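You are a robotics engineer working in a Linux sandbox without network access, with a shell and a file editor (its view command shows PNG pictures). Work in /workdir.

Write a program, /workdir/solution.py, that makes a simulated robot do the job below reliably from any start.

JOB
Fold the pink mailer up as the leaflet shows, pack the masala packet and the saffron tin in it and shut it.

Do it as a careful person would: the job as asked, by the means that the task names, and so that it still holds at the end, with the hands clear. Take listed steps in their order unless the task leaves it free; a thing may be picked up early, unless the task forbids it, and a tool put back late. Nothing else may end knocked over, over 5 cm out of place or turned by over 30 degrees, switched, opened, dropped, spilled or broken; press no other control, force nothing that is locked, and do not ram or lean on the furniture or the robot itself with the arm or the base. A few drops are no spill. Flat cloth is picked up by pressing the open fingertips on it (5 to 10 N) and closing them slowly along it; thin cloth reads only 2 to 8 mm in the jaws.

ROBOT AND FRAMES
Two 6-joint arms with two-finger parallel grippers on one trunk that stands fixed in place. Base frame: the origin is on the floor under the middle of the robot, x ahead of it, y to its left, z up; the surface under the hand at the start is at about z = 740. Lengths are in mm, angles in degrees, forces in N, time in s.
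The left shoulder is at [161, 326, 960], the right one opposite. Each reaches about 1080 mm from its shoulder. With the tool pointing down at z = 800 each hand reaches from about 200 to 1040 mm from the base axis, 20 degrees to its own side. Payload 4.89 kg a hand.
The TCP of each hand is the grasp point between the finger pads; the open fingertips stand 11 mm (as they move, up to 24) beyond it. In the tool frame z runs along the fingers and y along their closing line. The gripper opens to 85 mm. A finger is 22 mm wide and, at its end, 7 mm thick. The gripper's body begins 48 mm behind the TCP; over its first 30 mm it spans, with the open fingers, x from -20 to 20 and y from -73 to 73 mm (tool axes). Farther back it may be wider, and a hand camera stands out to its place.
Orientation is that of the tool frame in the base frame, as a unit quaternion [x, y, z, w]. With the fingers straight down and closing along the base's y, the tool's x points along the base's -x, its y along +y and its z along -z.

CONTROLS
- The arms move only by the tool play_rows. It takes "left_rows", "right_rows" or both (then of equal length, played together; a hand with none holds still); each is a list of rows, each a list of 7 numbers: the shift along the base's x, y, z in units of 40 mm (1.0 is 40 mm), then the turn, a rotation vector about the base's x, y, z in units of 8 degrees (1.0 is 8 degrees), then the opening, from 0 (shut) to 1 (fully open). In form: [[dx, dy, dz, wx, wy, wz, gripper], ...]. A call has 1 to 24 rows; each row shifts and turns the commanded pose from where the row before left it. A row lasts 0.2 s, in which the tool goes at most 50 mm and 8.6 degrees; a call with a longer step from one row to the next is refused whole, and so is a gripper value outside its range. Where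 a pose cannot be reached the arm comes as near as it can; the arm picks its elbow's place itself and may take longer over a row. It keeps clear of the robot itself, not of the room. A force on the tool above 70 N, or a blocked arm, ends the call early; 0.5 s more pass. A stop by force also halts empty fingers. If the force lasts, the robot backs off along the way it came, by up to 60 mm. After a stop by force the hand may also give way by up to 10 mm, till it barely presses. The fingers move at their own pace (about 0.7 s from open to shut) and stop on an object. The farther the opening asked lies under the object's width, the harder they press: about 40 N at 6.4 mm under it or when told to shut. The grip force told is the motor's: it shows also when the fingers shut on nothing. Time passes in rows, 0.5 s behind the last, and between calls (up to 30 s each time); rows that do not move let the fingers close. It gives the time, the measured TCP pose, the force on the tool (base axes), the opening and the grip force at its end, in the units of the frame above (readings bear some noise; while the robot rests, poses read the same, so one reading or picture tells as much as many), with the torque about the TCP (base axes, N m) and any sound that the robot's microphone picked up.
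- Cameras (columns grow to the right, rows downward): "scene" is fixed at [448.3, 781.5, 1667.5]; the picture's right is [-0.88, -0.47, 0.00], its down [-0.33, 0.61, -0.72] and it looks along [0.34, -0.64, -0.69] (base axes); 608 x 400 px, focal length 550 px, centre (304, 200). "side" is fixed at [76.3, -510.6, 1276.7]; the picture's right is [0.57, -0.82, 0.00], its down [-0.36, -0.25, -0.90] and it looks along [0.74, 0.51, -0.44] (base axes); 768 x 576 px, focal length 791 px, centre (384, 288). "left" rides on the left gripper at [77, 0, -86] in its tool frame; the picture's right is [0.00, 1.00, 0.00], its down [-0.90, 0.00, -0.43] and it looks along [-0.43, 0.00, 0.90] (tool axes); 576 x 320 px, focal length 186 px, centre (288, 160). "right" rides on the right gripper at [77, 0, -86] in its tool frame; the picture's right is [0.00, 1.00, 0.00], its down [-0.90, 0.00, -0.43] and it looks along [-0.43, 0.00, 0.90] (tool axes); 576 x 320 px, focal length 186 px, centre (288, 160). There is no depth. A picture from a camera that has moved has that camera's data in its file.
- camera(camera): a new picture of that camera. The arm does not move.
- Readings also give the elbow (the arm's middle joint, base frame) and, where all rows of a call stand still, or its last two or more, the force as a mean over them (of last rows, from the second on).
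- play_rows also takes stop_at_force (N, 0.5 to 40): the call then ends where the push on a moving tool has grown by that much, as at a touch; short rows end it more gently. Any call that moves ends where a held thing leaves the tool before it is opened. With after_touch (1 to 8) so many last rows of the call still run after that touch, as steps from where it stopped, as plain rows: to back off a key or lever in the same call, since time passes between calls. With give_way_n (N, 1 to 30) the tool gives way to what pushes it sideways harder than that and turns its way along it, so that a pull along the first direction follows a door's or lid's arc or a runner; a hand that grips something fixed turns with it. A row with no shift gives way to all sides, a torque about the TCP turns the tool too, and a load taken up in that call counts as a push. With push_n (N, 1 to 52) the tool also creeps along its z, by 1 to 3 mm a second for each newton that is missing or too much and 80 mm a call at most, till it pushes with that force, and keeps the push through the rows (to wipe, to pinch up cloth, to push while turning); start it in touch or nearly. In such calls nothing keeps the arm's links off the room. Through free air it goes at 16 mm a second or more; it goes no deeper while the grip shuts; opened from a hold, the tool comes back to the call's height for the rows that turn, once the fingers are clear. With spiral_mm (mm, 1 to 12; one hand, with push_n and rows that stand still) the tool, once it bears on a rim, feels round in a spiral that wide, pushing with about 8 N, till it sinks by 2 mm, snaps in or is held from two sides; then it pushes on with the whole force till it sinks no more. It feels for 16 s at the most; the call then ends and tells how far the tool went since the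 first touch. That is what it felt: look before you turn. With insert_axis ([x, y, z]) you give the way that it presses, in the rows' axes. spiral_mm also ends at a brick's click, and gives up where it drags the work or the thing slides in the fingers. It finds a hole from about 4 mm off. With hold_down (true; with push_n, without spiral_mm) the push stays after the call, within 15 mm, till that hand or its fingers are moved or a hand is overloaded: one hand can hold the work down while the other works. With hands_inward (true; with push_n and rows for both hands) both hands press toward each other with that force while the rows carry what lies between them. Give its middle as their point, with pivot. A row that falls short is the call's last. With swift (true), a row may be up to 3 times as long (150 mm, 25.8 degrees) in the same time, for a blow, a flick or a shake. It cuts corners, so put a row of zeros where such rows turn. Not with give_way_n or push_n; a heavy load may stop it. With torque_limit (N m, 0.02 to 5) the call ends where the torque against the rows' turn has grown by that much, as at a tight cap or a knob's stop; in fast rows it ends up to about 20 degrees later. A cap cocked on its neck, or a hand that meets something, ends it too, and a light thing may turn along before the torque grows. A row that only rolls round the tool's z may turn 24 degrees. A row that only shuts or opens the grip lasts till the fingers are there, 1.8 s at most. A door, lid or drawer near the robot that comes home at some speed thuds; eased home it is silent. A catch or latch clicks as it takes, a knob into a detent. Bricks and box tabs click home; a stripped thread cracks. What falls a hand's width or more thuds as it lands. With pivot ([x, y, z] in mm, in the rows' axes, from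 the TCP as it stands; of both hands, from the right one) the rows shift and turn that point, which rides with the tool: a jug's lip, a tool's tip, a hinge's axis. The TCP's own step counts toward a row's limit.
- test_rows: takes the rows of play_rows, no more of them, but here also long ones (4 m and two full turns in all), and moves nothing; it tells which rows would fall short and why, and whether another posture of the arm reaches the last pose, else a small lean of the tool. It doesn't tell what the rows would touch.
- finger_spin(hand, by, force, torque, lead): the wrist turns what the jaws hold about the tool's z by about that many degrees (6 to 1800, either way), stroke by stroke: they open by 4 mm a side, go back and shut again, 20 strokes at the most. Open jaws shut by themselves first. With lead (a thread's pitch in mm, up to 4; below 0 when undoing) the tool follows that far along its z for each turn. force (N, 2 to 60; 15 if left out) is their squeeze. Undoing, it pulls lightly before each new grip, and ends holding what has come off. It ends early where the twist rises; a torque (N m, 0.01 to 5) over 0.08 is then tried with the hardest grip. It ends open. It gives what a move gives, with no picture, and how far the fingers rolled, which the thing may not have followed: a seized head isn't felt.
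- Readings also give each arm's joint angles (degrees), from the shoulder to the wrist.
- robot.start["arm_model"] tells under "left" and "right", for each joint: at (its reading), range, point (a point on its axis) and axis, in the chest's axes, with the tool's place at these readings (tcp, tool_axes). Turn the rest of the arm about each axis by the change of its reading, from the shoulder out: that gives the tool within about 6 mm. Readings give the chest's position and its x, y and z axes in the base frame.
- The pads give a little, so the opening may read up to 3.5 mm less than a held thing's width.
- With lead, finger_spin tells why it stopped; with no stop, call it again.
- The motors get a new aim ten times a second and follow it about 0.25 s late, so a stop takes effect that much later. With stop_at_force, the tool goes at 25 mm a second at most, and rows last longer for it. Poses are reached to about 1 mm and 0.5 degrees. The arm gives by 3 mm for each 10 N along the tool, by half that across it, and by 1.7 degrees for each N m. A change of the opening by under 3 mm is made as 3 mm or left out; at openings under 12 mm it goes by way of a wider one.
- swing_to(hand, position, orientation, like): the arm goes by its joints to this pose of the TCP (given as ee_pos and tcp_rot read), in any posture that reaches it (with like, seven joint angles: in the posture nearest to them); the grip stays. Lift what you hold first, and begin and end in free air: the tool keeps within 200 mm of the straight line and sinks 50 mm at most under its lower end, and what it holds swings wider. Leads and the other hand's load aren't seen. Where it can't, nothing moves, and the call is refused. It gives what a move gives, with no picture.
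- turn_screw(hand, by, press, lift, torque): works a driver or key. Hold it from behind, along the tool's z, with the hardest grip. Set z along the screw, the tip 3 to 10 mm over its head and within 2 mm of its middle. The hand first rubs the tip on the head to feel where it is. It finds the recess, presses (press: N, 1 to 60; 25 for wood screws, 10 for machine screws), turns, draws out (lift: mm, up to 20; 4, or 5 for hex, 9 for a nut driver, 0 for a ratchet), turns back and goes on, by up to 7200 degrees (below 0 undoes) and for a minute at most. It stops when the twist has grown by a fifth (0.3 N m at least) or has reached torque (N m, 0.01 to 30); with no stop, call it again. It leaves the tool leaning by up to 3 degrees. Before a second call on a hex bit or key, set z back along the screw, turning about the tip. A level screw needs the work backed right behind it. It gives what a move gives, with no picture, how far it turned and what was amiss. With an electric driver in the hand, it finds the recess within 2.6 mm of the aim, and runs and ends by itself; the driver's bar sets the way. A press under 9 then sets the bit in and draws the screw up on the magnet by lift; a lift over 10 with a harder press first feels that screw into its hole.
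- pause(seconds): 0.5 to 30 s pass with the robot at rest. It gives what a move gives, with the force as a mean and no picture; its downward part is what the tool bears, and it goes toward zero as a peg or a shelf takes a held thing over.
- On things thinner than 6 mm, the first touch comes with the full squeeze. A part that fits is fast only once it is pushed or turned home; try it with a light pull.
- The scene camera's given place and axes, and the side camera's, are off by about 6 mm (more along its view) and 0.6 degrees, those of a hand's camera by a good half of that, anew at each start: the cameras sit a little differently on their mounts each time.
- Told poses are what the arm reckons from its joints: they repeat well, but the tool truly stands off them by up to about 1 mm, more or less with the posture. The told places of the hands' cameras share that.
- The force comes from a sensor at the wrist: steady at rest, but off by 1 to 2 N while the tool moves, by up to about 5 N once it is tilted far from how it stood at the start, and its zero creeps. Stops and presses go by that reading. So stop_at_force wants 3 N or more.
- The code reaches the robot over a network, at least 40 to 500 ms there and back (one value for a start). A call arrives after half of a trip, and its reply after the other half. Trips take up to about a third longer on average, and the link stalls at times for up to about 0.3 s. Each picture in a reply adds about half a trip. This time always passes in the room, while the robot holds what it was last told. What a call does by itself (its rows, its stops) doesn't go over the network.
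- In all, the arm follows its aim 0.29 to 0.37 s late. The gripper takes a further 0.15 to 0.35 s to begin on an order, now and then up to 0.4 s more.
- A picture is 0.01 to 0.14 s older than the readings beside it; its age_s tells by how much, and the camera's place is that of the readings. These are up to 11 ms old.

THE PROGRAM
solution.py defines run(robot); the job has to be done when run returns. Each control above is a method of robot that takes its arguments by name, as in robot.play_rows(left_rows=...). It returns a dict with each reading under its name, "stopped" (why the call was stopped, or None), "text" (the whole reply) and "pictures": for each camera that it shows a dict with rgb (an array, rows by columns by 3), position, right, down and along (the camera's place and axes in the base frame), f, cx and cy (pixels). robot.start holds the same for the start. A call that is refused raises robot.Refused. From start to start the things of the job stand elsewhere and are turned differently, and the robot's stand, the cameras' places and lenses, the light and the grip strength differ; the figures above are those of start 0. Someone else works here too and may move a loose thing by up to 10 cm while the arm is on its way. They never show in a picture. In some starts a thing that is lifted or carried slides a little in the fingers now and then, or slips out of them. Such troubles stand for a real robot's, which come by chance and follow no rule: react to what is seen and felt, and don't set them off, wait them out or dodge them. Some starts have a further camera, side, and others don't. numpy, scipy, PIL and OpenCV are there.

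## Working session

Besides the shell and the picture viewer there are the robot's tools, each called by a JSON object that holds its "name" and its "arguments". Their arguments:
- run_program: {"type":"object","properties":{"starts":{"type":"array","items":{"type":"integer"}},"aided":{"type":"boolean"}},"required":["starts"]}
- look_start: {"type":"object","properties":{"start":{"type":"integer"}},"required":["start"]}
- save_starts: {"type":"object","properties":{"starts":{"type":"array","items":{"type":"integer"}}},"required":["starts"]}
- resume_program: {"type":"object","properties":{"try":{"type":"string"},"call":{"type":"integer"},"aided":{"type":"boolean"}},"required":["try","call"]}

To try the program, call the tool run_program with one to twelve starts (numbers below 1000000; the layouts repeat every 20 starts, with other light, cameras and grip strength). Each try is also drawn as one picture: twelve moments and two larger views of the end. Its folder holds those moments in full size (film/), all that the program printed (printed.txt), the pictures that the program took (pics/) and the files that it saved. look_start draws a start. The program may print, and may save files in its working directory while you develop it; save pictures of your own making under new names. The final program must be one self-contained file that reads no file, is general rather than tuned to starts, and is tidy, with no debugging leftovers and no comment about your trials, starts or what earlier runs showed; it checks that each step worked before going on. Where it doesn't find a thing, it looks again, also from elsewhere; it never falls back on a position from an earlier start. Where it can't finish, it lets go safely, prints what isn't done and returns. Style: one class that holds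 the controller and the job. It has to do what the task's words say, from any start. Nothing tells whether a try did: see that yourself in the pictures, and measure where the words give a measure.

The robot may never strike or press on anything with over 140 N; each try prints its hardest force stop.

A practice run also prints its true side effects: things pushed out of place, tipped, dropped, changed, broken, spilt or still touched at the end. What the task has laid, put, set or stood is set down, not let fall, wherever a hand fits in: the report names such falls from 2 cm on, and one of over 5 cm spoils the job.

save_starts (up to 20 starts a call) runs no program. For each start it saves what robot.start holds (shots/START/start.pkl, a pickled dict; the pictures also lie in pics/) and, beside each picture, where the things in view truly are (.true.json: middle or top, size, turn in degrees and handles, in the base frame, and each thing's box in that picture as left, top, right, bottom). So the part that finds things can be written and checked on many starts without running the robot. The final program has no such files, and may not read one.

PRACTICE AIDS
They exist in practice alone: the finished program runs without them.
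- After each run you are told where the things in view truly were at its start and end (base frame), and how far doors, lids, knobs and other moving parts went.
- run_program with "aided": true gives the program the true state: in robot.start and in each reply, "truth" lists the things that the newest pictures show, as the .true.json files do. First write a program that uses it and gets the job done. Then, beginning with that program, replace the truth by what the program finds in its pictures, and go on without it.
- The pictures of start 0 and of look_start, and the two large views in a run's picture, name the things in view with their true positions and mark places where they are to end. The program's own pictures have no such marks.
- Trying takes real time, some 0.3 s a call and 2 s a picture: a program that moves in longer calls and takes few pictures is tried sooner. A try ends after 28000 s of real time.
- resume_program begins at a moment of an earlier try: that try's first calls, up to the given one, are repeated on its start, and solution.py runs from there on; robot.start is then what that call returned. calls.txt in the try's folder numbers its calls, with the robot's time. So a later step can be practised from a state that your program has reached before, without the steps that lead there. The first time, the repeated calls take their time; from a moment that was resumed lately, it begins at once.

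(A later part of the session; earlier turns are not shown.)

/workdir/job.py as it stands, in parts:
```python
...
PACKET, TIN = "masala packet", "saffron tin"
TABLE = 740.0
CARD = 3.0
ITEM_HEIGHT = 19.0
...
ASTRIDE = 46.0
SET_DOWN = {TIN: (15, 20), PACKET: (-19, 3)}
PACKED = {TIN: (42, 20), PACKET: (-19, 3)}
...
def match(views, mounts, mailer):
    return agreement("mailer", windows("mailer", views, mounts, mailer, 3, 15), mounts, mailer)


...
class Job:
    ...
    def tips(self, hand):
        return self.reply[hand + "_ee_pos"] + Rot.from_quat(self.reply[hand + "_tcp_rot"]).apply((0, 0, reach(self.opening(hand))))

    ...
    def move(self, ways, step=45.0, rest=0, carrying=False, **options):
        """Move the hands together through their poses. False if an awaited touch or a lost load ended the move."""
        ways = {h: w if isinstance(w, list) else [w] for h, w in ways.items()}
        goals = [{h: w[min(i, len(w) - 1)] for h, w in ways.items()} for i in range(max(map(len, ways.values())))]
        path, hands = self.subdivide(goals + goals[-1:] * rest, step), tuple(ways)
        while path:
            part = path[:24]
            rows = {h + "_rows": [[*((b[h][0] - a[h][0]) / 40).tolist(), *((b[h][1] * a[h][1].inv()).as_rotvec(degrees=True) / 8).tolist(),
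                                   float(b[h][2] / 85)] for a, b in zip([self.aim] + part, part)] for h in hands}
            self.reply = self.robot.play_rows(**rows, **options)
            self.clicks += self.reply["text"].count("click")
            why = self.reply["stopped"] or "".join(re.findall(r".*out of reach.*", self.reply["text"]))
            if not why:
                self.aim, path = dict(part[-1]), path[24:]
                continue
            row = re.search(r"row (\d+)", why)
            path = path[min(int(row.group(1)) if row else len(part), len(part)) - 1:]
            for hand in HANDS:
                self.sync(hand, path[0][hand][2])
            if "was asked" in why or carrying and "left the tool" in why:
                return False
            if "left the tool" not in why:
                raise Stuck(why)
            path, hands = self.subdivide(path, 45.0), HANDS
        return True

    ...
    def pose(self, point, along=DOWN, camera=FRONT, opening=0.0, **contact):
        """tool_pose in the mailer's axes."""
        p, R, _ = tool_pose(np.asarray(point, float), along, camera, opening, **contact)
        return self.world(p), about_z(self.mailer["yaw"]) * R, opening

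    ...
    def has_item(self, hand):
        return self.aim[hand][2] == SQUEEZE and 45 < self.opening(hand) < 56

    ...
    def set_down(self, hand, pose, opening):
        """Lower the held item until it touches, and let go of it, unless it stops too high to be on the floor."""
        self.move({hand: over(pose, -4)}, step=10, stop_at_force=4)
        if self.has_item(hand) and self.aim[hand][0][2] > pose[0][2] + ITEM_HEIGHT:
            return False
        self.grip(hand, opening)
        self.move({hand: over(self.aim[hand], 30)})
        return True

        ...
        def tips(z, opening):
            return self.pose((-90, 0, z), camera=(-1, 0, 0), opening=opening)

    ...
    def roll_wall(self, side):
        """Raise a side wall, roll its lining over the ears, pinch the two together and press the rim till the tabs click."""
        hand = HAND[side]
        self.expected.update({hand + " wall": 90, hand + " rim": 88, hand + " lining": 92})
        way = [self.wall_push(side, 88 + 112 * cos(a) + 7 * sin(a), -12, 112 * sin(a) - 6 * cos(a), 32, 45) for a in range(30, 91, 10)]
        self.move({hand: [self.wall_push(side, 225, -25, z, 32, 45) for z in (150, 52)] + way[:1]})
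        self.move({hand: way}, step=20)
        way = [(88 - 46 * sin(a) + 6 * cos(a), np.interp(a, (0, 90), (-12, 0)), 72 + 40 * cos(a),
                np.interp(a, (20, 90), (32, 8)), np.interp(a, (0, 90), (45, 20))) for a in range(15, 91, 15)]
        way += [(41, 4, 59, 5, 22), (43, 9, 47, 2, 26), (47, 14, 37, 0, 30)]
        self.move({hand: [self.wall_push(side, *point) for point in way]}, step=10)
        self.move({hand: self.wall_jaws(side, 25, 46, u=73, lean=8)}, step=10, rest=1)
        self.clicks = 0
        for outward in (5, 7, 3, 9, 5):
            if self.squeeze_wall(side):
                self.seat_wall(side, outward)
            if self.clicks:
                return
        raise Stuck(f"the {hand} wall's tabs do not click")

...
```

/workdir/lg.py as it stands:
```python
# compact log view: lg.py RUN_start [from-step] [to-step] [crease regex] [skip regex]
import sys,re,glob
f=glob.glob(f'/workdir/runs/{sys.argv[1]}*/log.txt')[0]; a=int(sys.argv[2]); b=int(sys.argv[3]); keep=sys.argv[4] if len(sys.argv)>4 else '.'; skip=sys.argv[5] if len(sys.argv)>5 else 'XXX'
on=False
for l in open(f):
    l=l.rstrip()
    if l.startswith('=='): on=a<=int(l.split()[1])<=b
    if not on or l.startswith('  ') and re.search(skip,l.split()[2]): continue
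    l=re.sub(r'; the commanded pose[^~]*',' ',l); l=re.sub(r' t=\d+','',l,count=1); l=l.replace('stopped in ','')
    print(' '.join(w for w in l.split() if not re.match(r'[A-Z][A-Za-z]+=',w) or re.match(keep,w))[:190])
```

```bash
cd /workdir && ls runs | tr '\n' ' '; for r in runs/0[23]*_start25; do echo $r; grep -E '^(==|#[0-9]|!!)' $r/log.txt | cut -c1-110 | head -40; done 2>/dev/null | head -90
```

```text
002_start0 003_start4 004_start4 005_start4 006_start4 007_start4 008_start4 009_start4 010_start4 011_start4 012_start4 013_start4 014_start4 015_start4 016_start4 017_start4 018_start4 019_start4 020_start4 021_start4 022_start24 022_start25 023_start24 023_start25 024_start24 024_start25 025_start24 026_start24 027_start24 028_start22 028_start24 028_start25 028_start31 029_start25 030_start22 030_start24 030_start25 030_start31 031_start25 032_start25 033_start20 033_start21 033_start23 033_start26 033_start27 033_start28 034_start29 034_start30 034_start32 034_start33 034_start34 034_start35 034_start36 034_start37 035_start30 035_start38 035_start39 035_start40 035_start41 035_start42 036_start30 037_start42 038_start30 039_start42 040_start42 041_start25 041_start30 041_start42 041_start43 041_start44 041_start45 runs/022_start25
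== 0 find the blank call 0 t=0 real 0
!!  KeyError 'left_gripper_width'
runs/023_start25
== 0 find the blank call 0 t=0 real 0
#11 survey1 in -94.5 y 127.5 yaw 175.6 err(-1.0,0.5,-0.4)
== 1 clear the packet out of the way call 11 t=10 real 9
!!  Unfinished there is no room beside the mailer
runs/024_start25
== 0 find the blank call 0 t=0 real 0
#11 survey1 in 236.1 y 127.4 yaw 175.5 err(-1.4,0.4,-0.5)
== 1 clear the packet out of the way call 11 t=10 real 9
#14 pick2 mas true[ 112.7 -228.5    9. ] 28 tilt 0 err(-3.3,-1.2,-0.5)
#16 pick3 mas true[ 101.1 -233.4    9. ] 28 tilt 0 err(0.9,0.2,-0.7)
#31 (0.4s) look4 in 235.6 y 127.1 yaw 175.6 err(-1.9,0.1,-0.4)
!! check failed
== 2 clear the tin out of the way call 31 t=36 real 22
#34 pick5 saf true[151.  283.4   9. ] -79 tilt 0 err(-2.9,1.6,-0.0)
#49 (0.3s) look6 in 235.6 y 127.2 yaw 175.6 err(-1.9,0.2,-0.4)
!! check failed
== 3 lay the blank at the table's edge call 49 t=59 real 35
#58 (0.4s) look7 in 138.2 y 64.2 yaw 175.5 err(-2.3,0.2,-0.5)
#67 (0.3s) look8 in 98.5 y 59.5 yaw -124.9 err(-2.0,0.5,0.1)
#76 (0.3s) look9 in 68.1 y -2.0 yaw -87.3 err(-2.4,1.0,-0.3)
#85 (0.3s) look10 in 15.4 y -0.6 yaw -89.9 err(-2.1,0.4,0.1)
== 4 crease the back wall call 85 t=110 real 77
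#97 (1.2s) look11 in 15.7 y -0.4 yaw -90.0 err(-1.8,1.6,0.0)
!! check failed
#109 (1.3s) look12 in 15.8 y -0.3 yaw -90.0 err(-1.7,1.7,0.0)
!! check failed
#121 (1.4s) look13 in 15.9 y -0.2 yaw -90.0 err(-1.6,1.8,0.0)
!! check failed
runs/028_start25
#11 survey1 in 236.4 y 127.1 yaw 175.5 err(-1.1,0.1,-0.5)
#35 run3 mas true[ 113.2 -215.7    9. ] 41 tilt 0 err(-0.0,0.9,-0.3)
#38 run4 saf true[151.  283.8   9. ] -78 tilt 0 err(-3.0,1.5,-0.0)
runs/029_start25
runs/030_start25
== 0 find the blank call 0 t=0 real 0
#14 survey1 in 236.4 y 127.1 yaw 175.5 err(-1.1,0.1,-0.5)
== 1 clear the packet out of the way call 14 t=16 real 12
#17 pick2 mas true[ 175.4 -202.8    9. ] 36 tilt 0 err(0.2,-0.5,-0.6)
#32 (0.3s) look3 in 236.1 y 126.7 yaw 175.6 err(-1.4,-0.3,-0.4)
!! check failed
== 2 clear the tin out of the way call 32 t=40 real 25
#35 pick4 saf true[151.1 283.2   9. ] -79 tilt 0 err(-1.7,1.7,-0.0)
#50 (0.3s) look5 in 236.1 y 126.8 yaw 175.5 err(-1.4,-0.2,-0.5)
!! check failed
== 3 lay the blank at the table's edge call 50 t=64 real 38
#59 (0.3s) look6 in 139.6 y 64.7 yaw 175.7 err(-1.9,0.7,-0.3)
#68 (0.3s) look7 in 83.0 y 30.3 yaw -106.2 err(-1.5,0.3,-0.2)
#77 (0.3s) look8 in 74.8 y -0.4 yaw -89.2 err(-1.7,0.6,-0.2)
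== 4 crease the back wall call 77 t=103 real 69
#89 (0.9s) look9 in 76.2 y -0.8 yaw -89.1 err(-3.3,0.2,-0.1) BA=16/16
== 5 fold the back wall call 89 t=121 real 83
#102 (1.0s) look10 in 75.9 y -0.9 yaw -89.1 err(-1.6,0.1,-0.1) BA=62
== 6 fold the front wall call 102 t=150 real 108
#114 (0.9s) look11 in 79.1 y -2.1 yaw -87.8 err(-0.4,-0.1,0.2) FR=64/66 BA=61
== 7 fold the right ears call 114 t=170 real 125
#128 (1.4s) look12 in 78.9 y -1.9 yaw -87.9 err(-0.6,0.1,0.1) FR=58/58 BA=55 Rfrea=81/81 Rbaea=75/77
== 8 fold the left ears call 128 t=201 real 153
#142 (1.3s) look13 in 79.1 y -1.8 yaw -87.9 err(-1.4,0.2,0.1) FR=58/58 BA=54 Lfrea=86/78 Lbaea=80/80 Rfrea=80/
== 9 raise the left wall call 142 t=232 real 181
#151 (1.0s) look14 in 28.7 y -1.0 yaw -90.1 err(-1.8,1.0,-0.1) FR=57/58 BA=53 Lfrea=85/78 Lbaea=78/80 Rfrea=79
#163 (1.0s) look15 in 29.5 y -0.8 yaw -90.3 err(-1.0,0.2,-0.3) FR=57/58 BA=53 Lfrea=84/78 Lbaea=78/80 Lwa=45/4
== 10 raise the right wall call 163 t=264 real 209
#175 (1.0s) look16 in 30.5 y -1.4 yaw -89.8 err(-1.0,0.6,0.2) FR=57/58 BA=53 Lfrea=83/78 Lbaea=78/80 Lwa=45/46
== 11 roll the side walls in call 175 t=282 real 223
#190 (1.1s) look17 in 69.8 y -0.9 yaw -89.4 err(-0.7,0.1,-0.4) FR=84/85 BA=84/84 Lfrea=82/78 Lbaea=78/80 Lwa=3
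!!  Stuck the left hand does not hold the rolled wall
#203 (2.4s) look18 in 74.0 y 83.0 yaw -88.7 err(-0.5,1.0,0.3) FR=67/67 BA=61 Lfrea=82/78 Lbaea=66/80 Lwa=47/47
runs/031_start25
== 11 roll the side walls in call 175 t=282 real 0
#189 (1.0s) look1 in 70.2 y -1.7 yaw -89.3 err(-1.3,0.3,-0.3) FR=95/82 BA=80/81 Lfrea=82/77 Lbaea=78/80 Lwa=34
#209 (0.6s) look2 in 69.9 y -0.0 yaw -89.0 err(-0.6,-0.0,-0.0) FR=91/87 BA=85/86 Lfrea=82/90 Lbaea=78/90 Lwa=9
#228 (1.3s) look3 in 69.3 y -0.5 yaw -89.4 err(-0.2,0.5,-0.4) FR=88/89 BA=88 Lfrea=83/90 Lbaea=81 Lwa=91/90 Lr
== 12 pack the tin call 228 t=375 real 80
#231 pick4 saf true[325.8  21.5   9. ] 6 tilt 0 err(-2.4,1.8,-0.0)
#236 bring5 saf true[14.8 23.  98. ] -3 tilt 0 err(88.8,1.0,-0.0)
#242 peek6 saf true[14.8 22.  12. ] -3 tilt 0 err(0.7,1.6,0.0)
#246 peek7 saf true[42.8 22.7 12. ] -4 tilt 0 err(-0.9,2.0,0.0)
#250 (0.9s) look8 in 69.2 y -0.6 yaw -89.3 err(-0.3,0.4,-0.3) FR=89 BA=88 Lfrea=84/90 Lbaea=83/90 Lwa=90/90 Lr
== 13 pack the packet call 250 t=411 real 102
#253 pick9 mas true[-382.3   27.6    9. ] -31 tilt 0 err(0.9,0.2,0.3)
#258 bring10 mas true[-17.6   0.5 100. ] 0 tilt 3 err(55.8,5.4,88.1)
#258 bring10 saf true[42.6 22.8 12. ] -4 tilt 0 err(1.1,-4.6,0.0)
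#264 peek11 mas true[-17.6   0.5  12. ] -1 tilt 0 err(3.7,0.3,0.6)
#264 peek11 saf true[43.6 22.8 12. ] -4 tilt 0 err(1.6,1.0,0.0)
#268 (0.8s) look12 in 69.1 y -0.5 yaw -89.4 err(-0.4,0.5,-0.4) FR=89 BA=88 Lfrea=84/90 Lbaea=83/90 Lwa=91/90 L
== 14 fold the tuck call 268 t=438 real 119
```

```bash
cd /workdir && python lg.py 030_start25 11 11 'FR|BA' | cut -c1-150 | tail -32; grep -n "call\b\|^ *19[0-9]\|^ *20[0-3]" runs/030_start25/calls.txt | tail -16 | cut -c1-150
```

```text
== 11 roll the side walls in call 175 real 223
176 square_walls L(-92,1,153) F(0,-0,0) w85.3 R(85,6,130) F(-2,-0,0) w32.0 ~
177 square_walls L(-92,1,78) F(0,0,-0) w85.3 R(85,7,105) F(-2,-0,-0) w32.0 ~ FR=58
178 square_walls L(-92,1,64) F(-1,-0,9) w87.9 ~
179 square_walls L(-91,1,58) F(-0,0,6) w70.7 ~
180 square_walls L(-92,1,51) F(-0,1,7) w46.3 ~
181 square_walls L(-92,1,47) F(0,-0,9) w24.4 ~
182 square_walls L(-92,1,49) F(-0,0,6) w35.9 ~
183 square_walls L(-92,1,49) F(-0,-0,6) w35.9 R(85,7,22) F(-3,-2,-1) w32.0 ~ FR=85
184 square_walls L(-92,1,49) F(-1,-0,6) w35.9 R(85,7,21) F(-3,-2,-1) w3.1 ~ FR=85
185 square_walls L(-92,1,157) F(-0,-0,-0) w33.5 ~ FR=85 BA=84
186 square_walls R(85,46,21) F(-2,-6,11) w2.9 ~ FR=85 BA=84
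187 look L(-164,-79,212) F(-1,1,1) w0.0 R(84,46,21) F(-3,-4,10) w2.9 ~ FR=85 BA=84
#190 (1.1s) look17 in 69.8 y -0.9 yaw -89.4 err(-0.7,0.1,-0.4) FR=84/85 BA=84/84
191 roll_wall L(-215,-1,42) F(-3,1,2) w49.7 R(84,6,21) F(-3,-4,10) w3.1 ~ FR=85 BA=85
192 roll_wall L(-121,-1,103) F(-2,2,1) w49.7 R(84,7,21) F(-2,-3,9) w3.1 ~ FR=85
193 roll_wall L(-77,14,39) F(0,-1,3) w50.4 R(84,7,21) F(-2,-2,10) w3.1 ~ BA=85
194 roll_wall L(-79,22,32) F(0,-1,2) w34.8 R(85,7,21) F(-2,0,8) w3.1 ~ BA=85
195 roll_wall L(-85,22,32) F(5,-1,3) w19.5 R(84,7,20) F(-6,0,8) w3.6 ~ BA=85
196 roll_wall L(-85,22,32) F(3,-1,7) w18.5 R(84,7,20) F(-6,0,8) w3.6 ~ BA=85
!! Stuck the left hand does not hold the rolled wall
197 back_off L(-85,21,33) F(-0,-0,1) w32.5 R(84,7,20) F(-2,-1,0) w17.9 ~ BA=83
198 back_off L(-87,23,196) F(-1,0,1) w32.5 R(85,6,196) F(-3,-0,-1) w17.9 ~ FR=67 BA=66
199 look L(-164,-117,211) F(-1,1,1) w0.0 R(158,-123,211) F(-3,-0,-0) w0.0 ~ FR=67
#203 (2.4s) look18 in 74.0 y 83.0 yaw -88.7 err(-0.5,1.0,0.3) FR=67/67 BA=61
190:190 307.0 s camera
191:191 310.4 s play_rows
192:192 312.6 s play_rows
193:193 316.6 s play_rows
194:194 318.1 s play_rows
195:195 320.4 s play_rows
196:196 322.0 s play_rows
197:197 324.8 s play_rows
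198:198 327.4 s play_rows
199:199 329.3 s play_rows
200:200 329.4 s camera
201:201 329.6 s camera
202:202 329.8 s camera
203:203 329.9 s camera
```

```bash
cd /workdir && python - <<'E'
s=open('job.py').read()
s=s.replace("if self.has_item(hand) and self.aim[hand][0][2] > pose[0][2] + ITEM_HEIGHT:","if self.has_item(hand) and self.tips(hand)[2] > TABLE + CARD + ITEM_HEIGHT + 2:")
s=s.replace("SET_DOWN = {TIN: (15, 20), PACKET: (-19, 3)}","SET_DOWN = {TIN: (15, 20), PACKET: (-19, 4.5)}")
open('job.py','w').write(s)
E
cat > sm.py <<'E'
# summary of a run: sm.py RUN
import sys,re,glob
for d in sorted(glob.glob(f'/workdir/runs/{sys.argv[1]}*')):
    L=open(d+'/log.txt').read().split('\n'); step=None; o=[]; fails={}
    for i,l in enumerate(L):
        if l.startswith('=='): step=int(l.split()[1])
        elif l.startswith('!! check'): fails[step]=fails.get(step,0)+1
        elif l.startswith('!!'): o.append(f'[{step}]{l[2:110]}')
        elif l.startswith('#c') and l.split()[3]=='True': o.append(f'[{step}]{l}')
        elif 'STOP' in l and 'was asked' not in l and ('left the tool' not in l or step in (1,2,12,13)): o.append(f'[{step}]{l[:130]}')
        elif l.startswith('#i peek') and 'None' not in l: o.append(l[8:].replace('  ',' ').split(' tilt')[0])
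        elif l.startswith('#i held') and float(re.search(r'true \[ *\S+ +\S+ +([\d.]+)',l).group(1) if 'true' in l else 100)<100: o.append(l[3:])
    sq=[l for l in L if re.match(r'  \d+ t=\d+ square_walls',l)]
    errs=[[abs(float(x)) for x in m.groups()] for l in L for m in [re.search(r'err\((\S+),(\S+),(\S+)\)',l)] if m]
    print(d.split('/')[-1],'fails',fails,'walls',re.findall(r'(?:FR|BA)=(\d+)',sq[-1]) if sq else None,'seats',sum('seat_wall' in l for l in L),'err',[max(e[i] for e in errs) for i in range(3)] if errs else None)
    print('   ',' | '.join(o))
E
python sm.py 041
```

```text
041_start25 fails {1: 1, 2: 1, 12: 3, 13: 1} walls ['89', '88'] seats 6 err [2.9, 1.1, 0.8]
    [12]  355 t=444 bring R(219,-5,92) F(-2,-0,-1) w43.2 STOP stopped in row 10 (right hand): the held thing left the tool; the commanded  | saf [13.5 17.5 -2.3] true [14.1 17.6 12. ] -25 | saf [45.9 20. -0.2] true [47.1 19.9 12. ] -25 | mas [-17.9 -0.3 -0.7] true [-17.7  0.7 12. ] 0
041_start30 fails {1: 1, 2: 1, 12: 2, 13: 1} walls ['86', '86'] seats 6 err [1.8, 1.5, 0.6]
    saf [17.4 19.1 5.7] true [16. 18.3 12. ] 7 | saf [44.4 19.4 2.5] true [43. 18.6 12. ] 7 | mas [-18.7 -0.4  0.3] true [-18.9  0.6 12. ] 1
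041_start42 fails {1: 2, 12: 2, 13: 1} walls ['89', '88'] seats 6 err [2.0, 1.1, 0.6]
    saf [12.3 17.3 3.3] true [13.4 15.7 12. ] 48 | saf [45.1 19.3 1.4] true [46.1 17.9 12. ] 49 | mas [-17.1  0.4 -0.5] true [-17.7  0.2 12. ] -0
041_start43 fails {1: 1, 12: 2, 13: 1} walls ['88', '87'] seats 6 err [3.2, 1.8, 0.7]
    saf [14.6 16.1 -0.7] true [14.3 17.5 12. ] -25 | saf [46.6 20.3 2.7] true [46.2 21.8 12. ] -25 | mas [-17.9  1.1 -0.4] true [-18.7  2.5 12. ] 0
041_start44 fails {1: 1, 12: 2, 13: 1} walls ['88', '88'] seats 6 err [2.5, 1.3, 0.6]
    saf [13.1 16.1 0.4] true [15.1 15.1 12. ] -45 | saf [46.3 20.6 1.4] true [48.1 18.9 12. ] -45 | mas [-18.2 -1.3 -0.1] true [-18. -0. 12.] 0
041_start45 fails {1: 1, 2: 1, 12: 2, 13: 1} walls ['88', '87'] seats 6 err [2.2, 1.4, 0.3]
    saf [12.7 16.4 1.2] true [14.2 14.8 12. ] -2 | saf [45.9 20.2 0.7] true [47. 18.8 12. ] -2 | mas [-18.7 -0.1 -1.2] true [-18.  0.8 12. ] 0
```

{"name": "run_program", "arguments": {"starts": [46,47,48,49,50,51,52,53,54,55,56,57], "aided": true}}

```text
start 46: the program ran to its end; ended at 653 s after 441 calls; force stops 0; side effects: none; picture: runs/042_start46/film.png
truly, at the start (base frame, mm): pink mailer middle [744.0, 56.0, 741.0], turned -123.0 degrees; masala packet middle [719.0, 286.0, 749.0], turned -35.0 degrees; pink mailer inside top [747.0, 53.0, 743.0], turned -123.0 degrees; saffron tin middle [838.0, -333.0, 749.0], turned 179.0 degrees; pink mailer front wall middle [672.0, 103.0, 741.0], turned to 0.0 degrees (shut 90.0, open 0.0); pink mailer left front ear middle [733.0, 193.0, 741.0], turned to -0.0 degrees (shut 90.0, open 0.0); pink mailer right front ear middle [613.0, 12.0, 741.0], turned to -0.0 degrees (shut 90.0, open 0.0); pink mailer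 left outer wall middle [811.0, 157.0, 741.0], turned to -0.0 degrees (shut 90.0, open 0.0); pink mailer left wall top middle [831.0, 186.0, 741.0], turned to 0.0 degrees (shut 90.0, open 0.0); pink mailer left inner wall middle [850.0, 216.0, 741.0], turned to 0.0 degrees (shut 90.0, open 0.0); pink mailer right outer wall middle [677.0, -45.0, 741.0], turned to -0.0 degrees (shut 90.0, open 0.0); pink mailer right wall top middle [658.0, -75.0, 741.0], turned to 0.0 degrees (shut 90.0, open 0.0); pink mailer left back ear middle [875.0, 99.0, 741.0], turned to 0.0 degrees (shut 90.0, open 0.0); pink mailer back wall middle [816.0, 8.0, 741.0], turned to -0.0 degrees (shut 90.0, open 0.0); pink mailer right inner wall middle [638.0, -105.0, 741.0], turned to 0.0 degrees (shut 90.0, open 0.0)
truly, at the end (base frame, mm): pink mailer right wall top middle [646.0, -88.0, 807.0], turned to 90.0 degrees (shut 90.0, open 0.0); pink mailer left wall top middle [642.0, 82.0, 806.0], turned to 90.5 degrees (shut 90.0, open 0.0); pink mailer right lid wing middle [648.0, -81.0, 780.0], turned to 89.1 degrees (shut 90.0, open 0.0); pink mailer right outer wall middle [647.0, -92.0, 774.0], turned to 89.6 degrees (shut 90.0, open 0.0); pink mailer left outer wall middle [642.0, 85.0, 774.0], turned to 89.6 degrees (shut 90.0, open 0.0); pink mailer left lid wing middle [644.0, 74.0, 780.0], turned to 89.1 degrees (shut 90.0, open 0.0); pink mailer right inner wall middle [646.0, -85.0, 775.0], turned to 89.4 degrees (shut 90.0, open 0.0); pink mailer left inner wall middle [642.0, 78.0, 774.0], turned to 88.9 degrees (shut 90.0, open 0.0); pink mailer front wall middle [590.0, -5.0, 774.0], turned to 89.3 degrees (shut 90.0, open 0.0); pink mailer tuck flap middle [593.0, -5.0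, 773.0], turned to 88.1 degrees (shut 90.0, open 0.0); pink mailer lid middle [645.0, -3.0, 804.0], turned to 91.5 degrees (shut 90.0, open 0.0); pink mailer back wall middle [698.0, -2.0, 774.0], turned to 91.0 degrees (shut 90.0, open 0.0)
truly, parts that move: pink mailer front wall turns from 90 (shut) to 0 (open) degrees: 0 at the start, 0 to 135.6 on the way, 89.3 at the end; pink mailer left front ear turns from 90 (shut) to 0 (open) degrees: -0 at the start, -1.6 to 154.6 on the way, 89.5 at the end; pink mailer right front ear turns from 90 (shut) to 0 (open) degrees: -0 at the start, -1.6 to 153.2 on the way, 89.5 at the end; pink mailer left outer wall turns from 90 (shut) to 0 (open) degrees: -0 at the start, -0 to 96.7 on the way, 89.6 at the end; pink mailer left wall top turns from 90 (shut) to 0 (open) degrees: 0 at the start, -0.5 to 99.3 on the way, 90.5 at the end; pink mailer left inner wall turns from 90 (shut) to 0 (open) degrees: 0 at the start, 0 to 110.3 on the way, 88.9 at the end; pink mailer right outer wall turns from 90 (shut) to 0 (open) degrees: -0 at the start, -0 to 94.7 on the way, 89.6 at the end; pink mailer right wall top turns from 90 (shut) to 0 (open) degrees: 0 at the start, -0.4 to 99.3 on the way, 90 at the end
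The mailer is folded, packed and shut.

start 47: the program ran to its end; ended at 611 s after 473 calls; force stops 0; side effects: none; picture: runs/042_start47/film.png
truly, at the start (base frame, mm): pink mailer middle [859.0, 27.0, 741.0], turned 57.0 degrees; masala packet middle [817.0, 444.0, 749.0], turned -34.0 degrees; pink mailer inside top [856.0, 29.0, 743.0], turned 57.0 degrees; saffron tin middle [888.0, -304.0, 749.0], turned -4.0 degrees; pink mailer right lid wing middle [770.0, 205.0, 741.0], turned to 0.0 degrees (shut 90.0, open 0.0); pink mailer tuck flap middle [647.0, 164.0, 741.0], turned to -0.0 degrees (shut 90.0, open 0.0); pink mailer lid middle [715.0, 120.0, 741.0], turned to -0.0 degrees (shut 90.0, open 0.0); pink mailer right back ear middle [846.0, 165.0, 741.0], turned to 0.0 degrees (shut 90.0, open 0.0); pink mailer left inner wall middle [756.0, -134.0, 741.0], turned to 0.0 degrees (shut 90.0, open 0.0); pink mailer back wall middle [786.0, 74.0, 741.0], turned to -0.0 degrees (shut 90.0, open 0.0); pink mailer left lid wing middle [661.0, 35.0, 741.0], turned to 0.0 degrees (shut 90.0, open 0.0); pink mailer left wall top middle [775.0, -105.0, 741.0], turned to 0.0 degrees (shut 90.0, open 0.0); pink mailer right outer wall middle [925.0, 129.0, 741.0], turned to -0.0 degrees (shut 90.0, open 0.0); pink mailer right wall top middle [944.0, 159.0, 741.0], turned to 0.0 degrees (shut 90.0, open 0.0); pink mailer right inner wall middle [963.0, 189.0, 741.0], turned to 0.0 degrees (shut 90.0, open 0.0); pink mailer left outer wall middle [794.0, -75.0, 741.0], turned to -0.0 degrees (shut 90.0, open 0.0)
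truly, at the end (base frame, mm): pink mailer right wall top middle [695.0, -85.0, 807.0], turned to 89.6 degrees (shut 90.0, open 0.0); pink mailer left wall top middle [700.0, 85.0, 806.0], turned to 90.7 degrees (shut 90.0, open 0.0); pink mailer right outer wall middle [695.0, -88.0, 774.0], turned to 89.6 degrees (shut 90.0, open 0.0); pink mailer right inner wall middle [695.0, -81.0, 775.0], turned to 89.8 degrees (shut 90.0, open 0.0); pink mailer left lid wing middle [701.0, 77.0, 780.0], turned to 89.1 degrees (shut 90.0, open 0.0); pink mailer left outer wall middle [700.0, 89.0, 774.0], turned to 89.6 degrees (shut 90.0, open 0.0); pink mailer left inner wall middle [699.0, 81.0, 774.0], turned to 88.7 degrees (shut 90.0, open 0.0); pink mailer front wall middle [643.0, 1.0, 774.0], turned to 89.3 degrees (shut 90.0, open 0.0); pink mailer lid middle [698.0, 0.0, 804.0], turned to 91.5 degrees (shut 90.0, open 0.0)
truly, parts that move: pink mailer right lid wing turns from 90 (shut) to 0 (open) degrees: 0 at the start, -0.3 to 95.5 on the way, 89.1 at the end; pink mailer tuck flap turns from 90 (shut) to 0 (open) degrees: -0 at the start, -0 to 115.6 on the way, 88.1 at the end; pink mailer lid turns from 90 (shut) to 0 (open) degrees: -0 at the start, -4.4 to 91.5 on the way, 91.5 at the end; pink mailer right back ear turns from 90 (shut) to 0 (open) degrees: 0 at the start, -0.4 to 150.1 on the way, 89.5 at the end; pink mailer left inner wall turns from 90 (shut) to 0 (open) degrees: 0 at the start, 0 to 108.8 on the way, 88.7 at the end; pink mailer back wall turns from 90 (shut) to 0 (open) degrees: -0 at the start, -0.1 to 134.5 on the way, 91 at the end; pink mailer left lid wing turns from 90 (shut) to 0 (open) degrees: 0 at the start, -0.8 to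 95.4 on the way, 89.1 at the end; pink mailer left wall top turns from 90 (shut) to 0 (open) degrees: 0 at the start, -0.3 to 99.4 on the way, 90.7 at the end
The mailer is folded, packed and shut.

start 48: the program ran to its end; ended at 564 s after 450 calls; force stops 0; side effects: none; picture: runs/042_start48/film.png
truly, at the start (base frame, mm): pink mailer middle [728.0, 59.0, 741.0], turned -81.0 degrees; masala packet middle [708.0, 436.0, 749.0], turned -122.0 degrees; pink mailer inside top [732.0, 60.0, 743.0], turned -81.0 degrees; saffron tin middle [791.0, -247.0, 749.0], turned 7.0 degrees; pink mailer left inner wall middle [698.0, 249.0, 741.0], turned to 0.0 degrees (shut 90.0, open 0.0); pink mailer left wall top middle [703.0, 214.0, 741.0], turned to 0.0 degrees (shut 90.0, open 0.0); pink mailer left front ear middle [627.0, 153.0, 741.0], turned to -0.0 degrees (shut 90.0, open 0.0); pink mailer left outer wall middle [709.0, 178.0, 741.0], turned to -0.0 degrees (shut 90.0, open 0.0); pink mailer left back ear middle [795.0, 180.0, 741.0], turned to 0.0 degrees (shut 90.0, open 0.0); pink mailer front wall middle [643.0, 46.0, 741.0], turned to 0.0 degrees (shut 90.0, open 0.0); pink mailer left lid wing middle [881.0, 185.0, 741.0], turned to 0.0 degrees (shut 90.0, open 0.0); pink mailer back wall middle [813.0, 72.0, 741.0], turned to -0.0 degrees (shut 90.0, open 0.0)
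truly, at the end (base frame, mm): pink mailer right wall top middle [646.0, -88.0, 807.0], turned to 88.9 degrees (shut 90.0, open 0.0); pink mailer left wall top middle [651.0, 83.0, 806.0], turned to 90.9 degrees (shut 90.0, open 0.0); pink mailer right lid wing middle [648.0, -80.0, 780.0], turned to 89.1 degrees (shut 90.0, open 0.0); pink mailer right outer wall middle [646.0, -91.0, 774.0], turned to 89.6 degrees (shut 90.0, open 0.0); pink mailer right inner wall middle [646.0, -84.0, 775.0], turned to 90.5 degrees (shut 90.0, open 0.0); pink mailer left lid wing middle [652.0, 75.0, 780.0], turned to 89.1 degrees (shut 90.0, open 0.0); pink mailer left outer wall middle [651.0, 86.0, 774.0], turned to 89.6 degrees (shut 90.0, open 0.0); pink mailer left inner wall middle [650.0, 79.0, 774.0], turned to 88.5 degrees (shut 90.0, open 0.0); pink mailer front wall middle [594.0, -1.0, 774.0], turned to 89.3 degrees (shut 90.0, open 0.0); pink mailer lid middle [649.0, -3.0, 804.0], turned to 91.5 degrees (shut 90.0, open 0.0); pink mailer back wall middle [702.0, -4.0, 774.0], turned to 91.1 degrees (shut 90.0, open 0.0)
truly, parts that move: pink mailer left inner wall turns from 90 (shut) to 0 (open) degrees: 0 at the start, 0 to 101.4 on the way, 88.5 at the end; pink mailer left wall top turns from 90 (shut) to 0 (open) degrees: 0 at the start, -0.4 to 98.7 on the way, 90.9 at the end; pink mailer left front ear turns from 90 (shut) to 0 (open) degrees: -0 at the start, -0 to 158.1 on the way, 89.5 at the end; pink mailer left outer wall turns from 90 (shut) to 0 (open) degrees: -0 at the start, -0 to 94.5 on the way, 89.6 at the end; pink mailer left back ear turns from 90 (shut) to 0 (open) degrees: 0 at the start, -0.4 to 150.2 on the way, 89.5 at the end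; pink mailer front wall turns from 90 (shut) to 0 (open) degrees: 0 at the start, 0 to 132.7 on the way, 89.3 at the end; pink mailer left lid wing turns from 90 (shut) to 0 (open) degrees: 0 at the start, -0.2 to 94.7 on the way, 89.1 at the end; pink mailer back wall turns from 90 (shut) to 0 (open) degrees: -0 at the start, -0.1 to 134.4 on the way, 91.1 at the end
The mailer is folded, packed and shut.

start 49: the program ran to its end; ended at 631 s after 471 calls; force stops 0; side effects: none; picture: runs/042_start49/film.png
truly, at the start (base frame, mm): pink mailer middle [730.0, -14.0, 741.0], turned -113.0 degrees; masala packet middle [890.0, 203.0, 749.0], turned 120.0 degrees; pink mailer inside top [734.0, -16.0, 743.0], turned -113.0 degrees; saffron tin middle [682.0, -319.0, 749.0], turned 155.0 degrees; pink mailer right inner wall middle [654.0, -191.0, 741.0], turned to 0.0 degrees (shut 90.0, open 0.0); pink mailer right wall top middle [668.0, -158.0, 741.0], turned to 0.0 degrees (shut 90.0, open 0.0); pink mailer right outer wall middle [682.0, -125.0, 741.0], turned to -0.0 degrees (shut 90.0, open 0.0); pink mailer right front ear middle [609.0, -80.0, 741.0], turned to -0.0 degrees (shut 90.0, open 0.0); pink mailer right back ear middle [765.0, -148.0, 741.0], turned to 0.0 degrees (shut 90.0, open 0.0); pink mailer left front ear middle [695.0, 119.0, 741.0], turned to -0.0 degrees (shut 90.0, open 0.0); pink mailer front wall middle [651.0, 20.0, 741.0], turned to 0.0 degrees (shut 90.0, open 0.0); pink mailer right lid wing middle [848.0, -175.0, 741.0], turned to 0.0 degrees (shut 90.0, open 0.0); pink mailer left outer wall middle [778.0, 97.0, 741.0], turned to -0.0 degrees (shut 90.0, open 0.0); pink mailer left wall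 top middle [792.0, 130.0, 741.0], turned to 0.0 degrees (shut 90.0, open 0.0); pink mailer left inner wall middle [806.0, 162.0, 741.0], turned to 0.0 degrees (shut 90.0, open 0.0); pink mailer back wall middle [810.0, -48.0, 741.0], turned to -0.0 degrees (shut 90.0, open 0.0)
truly, at the end (base frame, mm): pink mailer right wall top middle [644.0, -87.0, 806.0], turned to 90.9 degrees (shut 90.0, open 0.0); pink mailer left wall top middle [644.0, 84.0, 806.0], turned to 91.1 degrees (shut 90.0, open 0.0); pink mailer right lid wing middle [645.0, -79.0, 780.0], turned to 89.1 degrees (shut 90.0, open 0.0); pink mailer right outer wall middle [644.0, -90.0, 774.0], turned to 89.6 degrees (shut 90.0, open 0.0); pink mailer left lid wing middle [645.0, 76.0, 780.0], turned to 89.1 degrees (shut 90.0, open 0.0); pink mailer left outer wall middle [644.0, 87.0, 774.0], turned to 89.6 degrees (shut 90.0, open 0.0); pink mailer right inner wall middle [644.0, -83.0, 774.0], turned to 88.5 degrees (shut 90.0, open 0.0); pink mailer left inner wall middle [644.0, 80.0, 774.0], turned to 88.3 degrees (shut 90.0, open 0.0); pink mailer front wall middle [590.0, -1.0, 774.0], turned to 89.3 degrees (shut 90.0, open 0.0); pink mailer lid middle [644.0, -1.0, 804.0], turned to 91.5 degrees (shut 90.0, open 0.0); pink mailer back wall middle [697.0, -1.0, 774.0], turned to 91.0 degrees (shut 90.0, open 0.0)
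truly, parts that move: pink mailer right inner wall turns from 90 (shut) to 0 (open) degrees: 0 at the start, 0 to 107.4 on the way, 88.5 at the end; pink mailer right wall top turns from 90 (shut) to 0 (open) degrees: 0 at the start, -0.5 to 99.2 on the way, 90.9 at the end; pink mailer right outer wall turns from 90 (shut) to 0 (open) degrees: -0 at the start, -0.1 to 95.4 on the way, 89.6 at the end; pink mailer right front ear turns from 90 (shut) to 0 (open) degrees: -0 at the start, -1.4 to 153.5 on the way, 89.5 at the end; pink mailer right back ear turns from 90 (shut) to 0 (open) degrees: 0 at the start, -0.4 to 157.6 on the way, 89.5 at the end; pink mailer left front ear turns from 90 (shut) to 0 (open) degrees: -0 at the start, -1.4 to 154.6 on the way, 89.5 at the end; pink mailer front wall turns from 90 (shut) to 0 (open) degrees: 0 at the start, 0 to 135.5 on the way, 89.3 at the end; pink mailer right lid wing turns from 90 (shut) to 0 (open) degrees: 0 at the start, 0 to 96.8 on the way, 89.1 at the end
The mailer is folded, packed and shut.

start 50: the program ran to its end; ended at 723 s after 457 calls; force stops 0; side effects: none; picture: runs/042_start50/film.png
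truly, at the start (base frame, mm): pink mailer middle [744.0, -82.0, 741.0], turned -112.0 degrees; masala packet middle [812.0, 245.0, 749.0], turned 65.0 degrees; pink mailer inside top [748.0, -84.0, 743.0], turned -112.0 degrees; saffron tin middle [727.0, -379.0, 749.0], turned -177.0 degrees; pink mailer right inner wall middle [672.0, -260.0, 741.0], turned to 0.0 degrees (shut 90.0, open 0.0); pink mailer left front ear middle [707.0, 51.0, 741.0], turned to -0.0 degrees (shut 90.0, open 0.0); pink mailer left inner wall middle [817.0, 96.0, 741.0], turned to 0.0 degrees (shut 90.0, open 0.0); pink mailer right wall top middle [685.0, -227.0, 741.0], turned to 0.0 degrees (shut 90.0, open 0.0); pink mailer right front ear middle [624.0, -151.0, 741.0], turned to -0.0 degrees (shut 90.0, open 0.0); pink mailer left wall top middle [804.0, 63.0, 741.0], turned to 0.0 degrees (shut 90.0, open 0.0); pink mailer right outer wall middle [699.0, -194.0, 741.0], turned to -0.0 degrees (shut 90.0, open 0.0); pink mailer left outer wall middle [790.0, 30.0, 741.0], turned to -0.0 degrees (shut 90.0, open 0.0); pink mailer right back ear middle [782.0, -215.0, 741.0], turned to 0.0 degrees (shut 90.0, open 0.0); pink mailer front wall middle [665.0, -49.0, 741.0], turned to 0.0 degrees (shut 90.0, open 0.0); pink mailer left back ear middle [864.0, -13.0, 741.0], turned to 0.0 degrees (shut 90.0, open 0.0)
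truly, at the end (base frame, mm): pink mailer right wall top middle [702.0, -86.0, 807.0], turned to 90.3 degrees (shut 90.0, open 0.0); pink mailer left wall top middle [700.0, 85.0, 806.0], turned to 90.9 degrees (shut 90.0, open 0.0); pink mailer right lid wing middle [703.0, -78.0, 780.0], turned to 89.1 degrees (shut 90.0, open 0.0); pink mailer right outer wall middle [702.0, -89.0, 774.0], turned to 89.6 degrees (shut 90.0, open 0.0); pink mailer left outer wall middle [700.0, 88.0, 774.0], turned to 89.6 degrees (shut 90.0, open 0.0); pink mailer left lid wing middle [702.0, 77.0, 780.0], turned to 89.1 degrees (shut 90.0, open 0.0); pink mailer right inner wall middle [702.0, -82.0, 775.0], turned to 89.1 degrees (shut 90.0, open 0.0); pink mailer left inner wall middle [701.0, 81.0, 774.0], turned to 88.5 degrees (shut 90.0, open 0.0); pink mailer front wall middle [647.0, -1.0, 774.0], turned to 89.3 degrees (shut 90.0, open 0.0); pink mailer lid middle [702.0, 0.0, 804.0], turned to 91.5 degrees (shut 90.0, open 0.0); pink mailer back wall middle [755.0, 0.0, 774.0], turned to 91.0 degrees (shut 90.0, open 0.0)
truly, parts that move: pink mailer right inner wall turns from 90 (shut) to 0 (open) degrees: 0 at the start, 0 to 108.5 on the way, 89.1 at the end; pink mailer left front ear turns from 90 (shut) to 0 (open) degrees: -0 at the start, -1.4 to 157.3 on the way, 89.5 at the end; pink mailer left inner wall turns from 90 (shut) to 0 (open) degrees: 0 at the start, 0 to 108.2 on the way, 88.5 at the end; pink mailer right wall top turns from 90 (shut) to 0 (open) degrees: 0 at the start, -0.6 to 99.4 on the way, 90.3 at the end; pink mailer right front ear turns from 90 (shut) to 0 (open) degrees: -0 at the start, -1.4 to 154.7 on the way, 89.5 at the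 end; pink mailer left wall top turns from 90 (shut) to 0 (open) degrees: 0 at the start, -0.5 to 99.2 on the way, 90.9 at the end; pink mailer right outer wall turns from 90 (shut) to 0 (open) degrees: -0 at the start, -0.1 to 95.3 on the way, 89.6 at the end; pink mailer left outer wall turns from 90 (shut) to 0 (open) degrees: -0 at the start, -0.1 to 95.5 on the way, 89.6 at the end
The mailer is folded, packed and shut.

start 51: the program ran to its end; ended at 583 s after 486 calls; force stops 0; side effects: none; picture: runs/042_start51/film.png
truly, at the start (base frame, mm): pink mailer middle [819.0, -128.0, 741.0], turned 32.0 degrees; masala packet middle [998.0, 270.0, 749.0], turned 46.0 degrees; pink mailer inside top [817.0, -125.0, 743.0], turned 32.0 degrees; saffron tin middle [915.0, -360.0, 749.0], turned -171.0 degrees; pink mailer left inner wall middle [656.0, -230.0, 741.0], turned to -0.0 degrees (shut 90.0, open 0.0); pink mailer left wall top middle [686.0, -211.0, 741.0], turned to -0.0 degrees (shut 90.0, open 0.0); pink mailer tuck flap middle [685.0, 86.0, 741.0], turned to -0.0 degrees (shut 90.0, open 0.0); pink mailer left front ear middle [771.0, -258.0, 741.0], turned to -0.0 degrees (shut 90.0, open 0.0); pink mailer left outer wall middle [716.0, -192.0, 741.0], turned to -0.0 degrees (shut 90.0, open 0.0); pink mailer right lid wing middle [813.0, 71.0, 741.0], turned to 0.0 degrees (shut 90.0, open 0.0); pink mailer lid middle [728.0, 17.0, 741.0], turned to -0.0 degrees (shut 90.0, open 0.0); pink mailer left back ear middle [681.0, -114.0, 741.0], turned to 0.0 degrees (shut 90.0, open 0.0); pink mailer front wall middle [864.0, -201.0, 741.0], turned to 0.0 degrees (shut 90.0, open 0.0); pink mailer left lid wing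 middle [642.0, -36.0, 741.0], turned to 0.0 degrees (shut 90.0, open 0.0); pink mailer right back ear middle [866.0, 2.0, 741.0], turned to 0.0 degrees (shut 90.0, open 0.0); pink mailer back wall middle [773.0, -55.0, 741.0], turned to -0.0 degrees (shut 90.0, open 0.0)
truly, at the end (base frame, mm): pink mailer right wall top middle [747.0, -86.0, 806.0], turned to 90.9 degrees (shut 90.0, open 0.0); pink mailer left wall top middle [749.0, 84.0, 806.0], turned to 90.5 degrees (shut 90.0, open 0.0); pink mailer right outer wall middle [747.0, -90.0, 774.0], turned to 89.6 degrees (shut 90.0, open 0.0); pink mailer left lid wing middle [750.0, 76.0, 780.0], turned to 89.1 degrees (shut 90.0, open 0.0); pink mailer left outer wall middle [749.0, 87.0, 774.0], turned to 89.6 degrees (shut 90.0, open 0.0); pink mailer right inner wall middle [747.0, -83.0, 774.0], turned to 88.5 degrees (shut 90.0, open 0.0); pink mailer left inner wall middle [749.0, 80.0, 774.0], turned to 88.9 degrees (shut 90.0, open 0.0); pink mailer front wall middle [694.0, -1.0, 774.0], turned to 89.3 degrees (shut 90.0, open 0.0); pink mailer lid middle [748.0, -1.0, 804.0], turned to 91.5 degrees (shut 90.0, open 0.0)
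truly, parts that move: pink mailer left inner wall turns from 90 (shut) to 0 (open) degrees: -0 at the start, -0 to 108.6 on the way, 88.9 at the end; pink mailer left wall top turns from 90 (shut) to 0 (open) degrees: -0 at the start, -0.5 to 99.2 on the way, 90.5 at the end; pink mailer tuck flap turns from 90 (shut) to 0 (open) degrees: -0 at the start, -0 to 115.6 on the way, 88.1 at the end; pink mailer left front ear turns from 90 (shut) to 0 (open) degrees: -0 at the start, -0.1 to 156.2 on the way, 89.5 at the end; pink mailer left outer wall turns from 90 (shut) to 0 (open) degrees: -0 at the start, -0.1 to 94.7 on the way, 89.6 at the end; pink mailer right lid wing turns from 90 (shut) to 0 (open) degrees: 0 at the start, 0 to 96.3 on the way, 88.6 at the end; pink mailer lid turns from 90 (shut) to 0 (open) degrees: -0 at the start, -1.5 to 91.5 on the way, 91.5 at the end; pink mailer left back ear turns from 90 (shut) to 0 (open) degrees: 0 at the start, -0.5 to 151.8 on the way, 89.5 at the end
The mailer is folded, packed and shut.

start 52: the program ran to its end; ended at 83 s after 68 calls; force stops 2, the hardest at 70 N; side effects: none; picture: runs/042_start52/film.png
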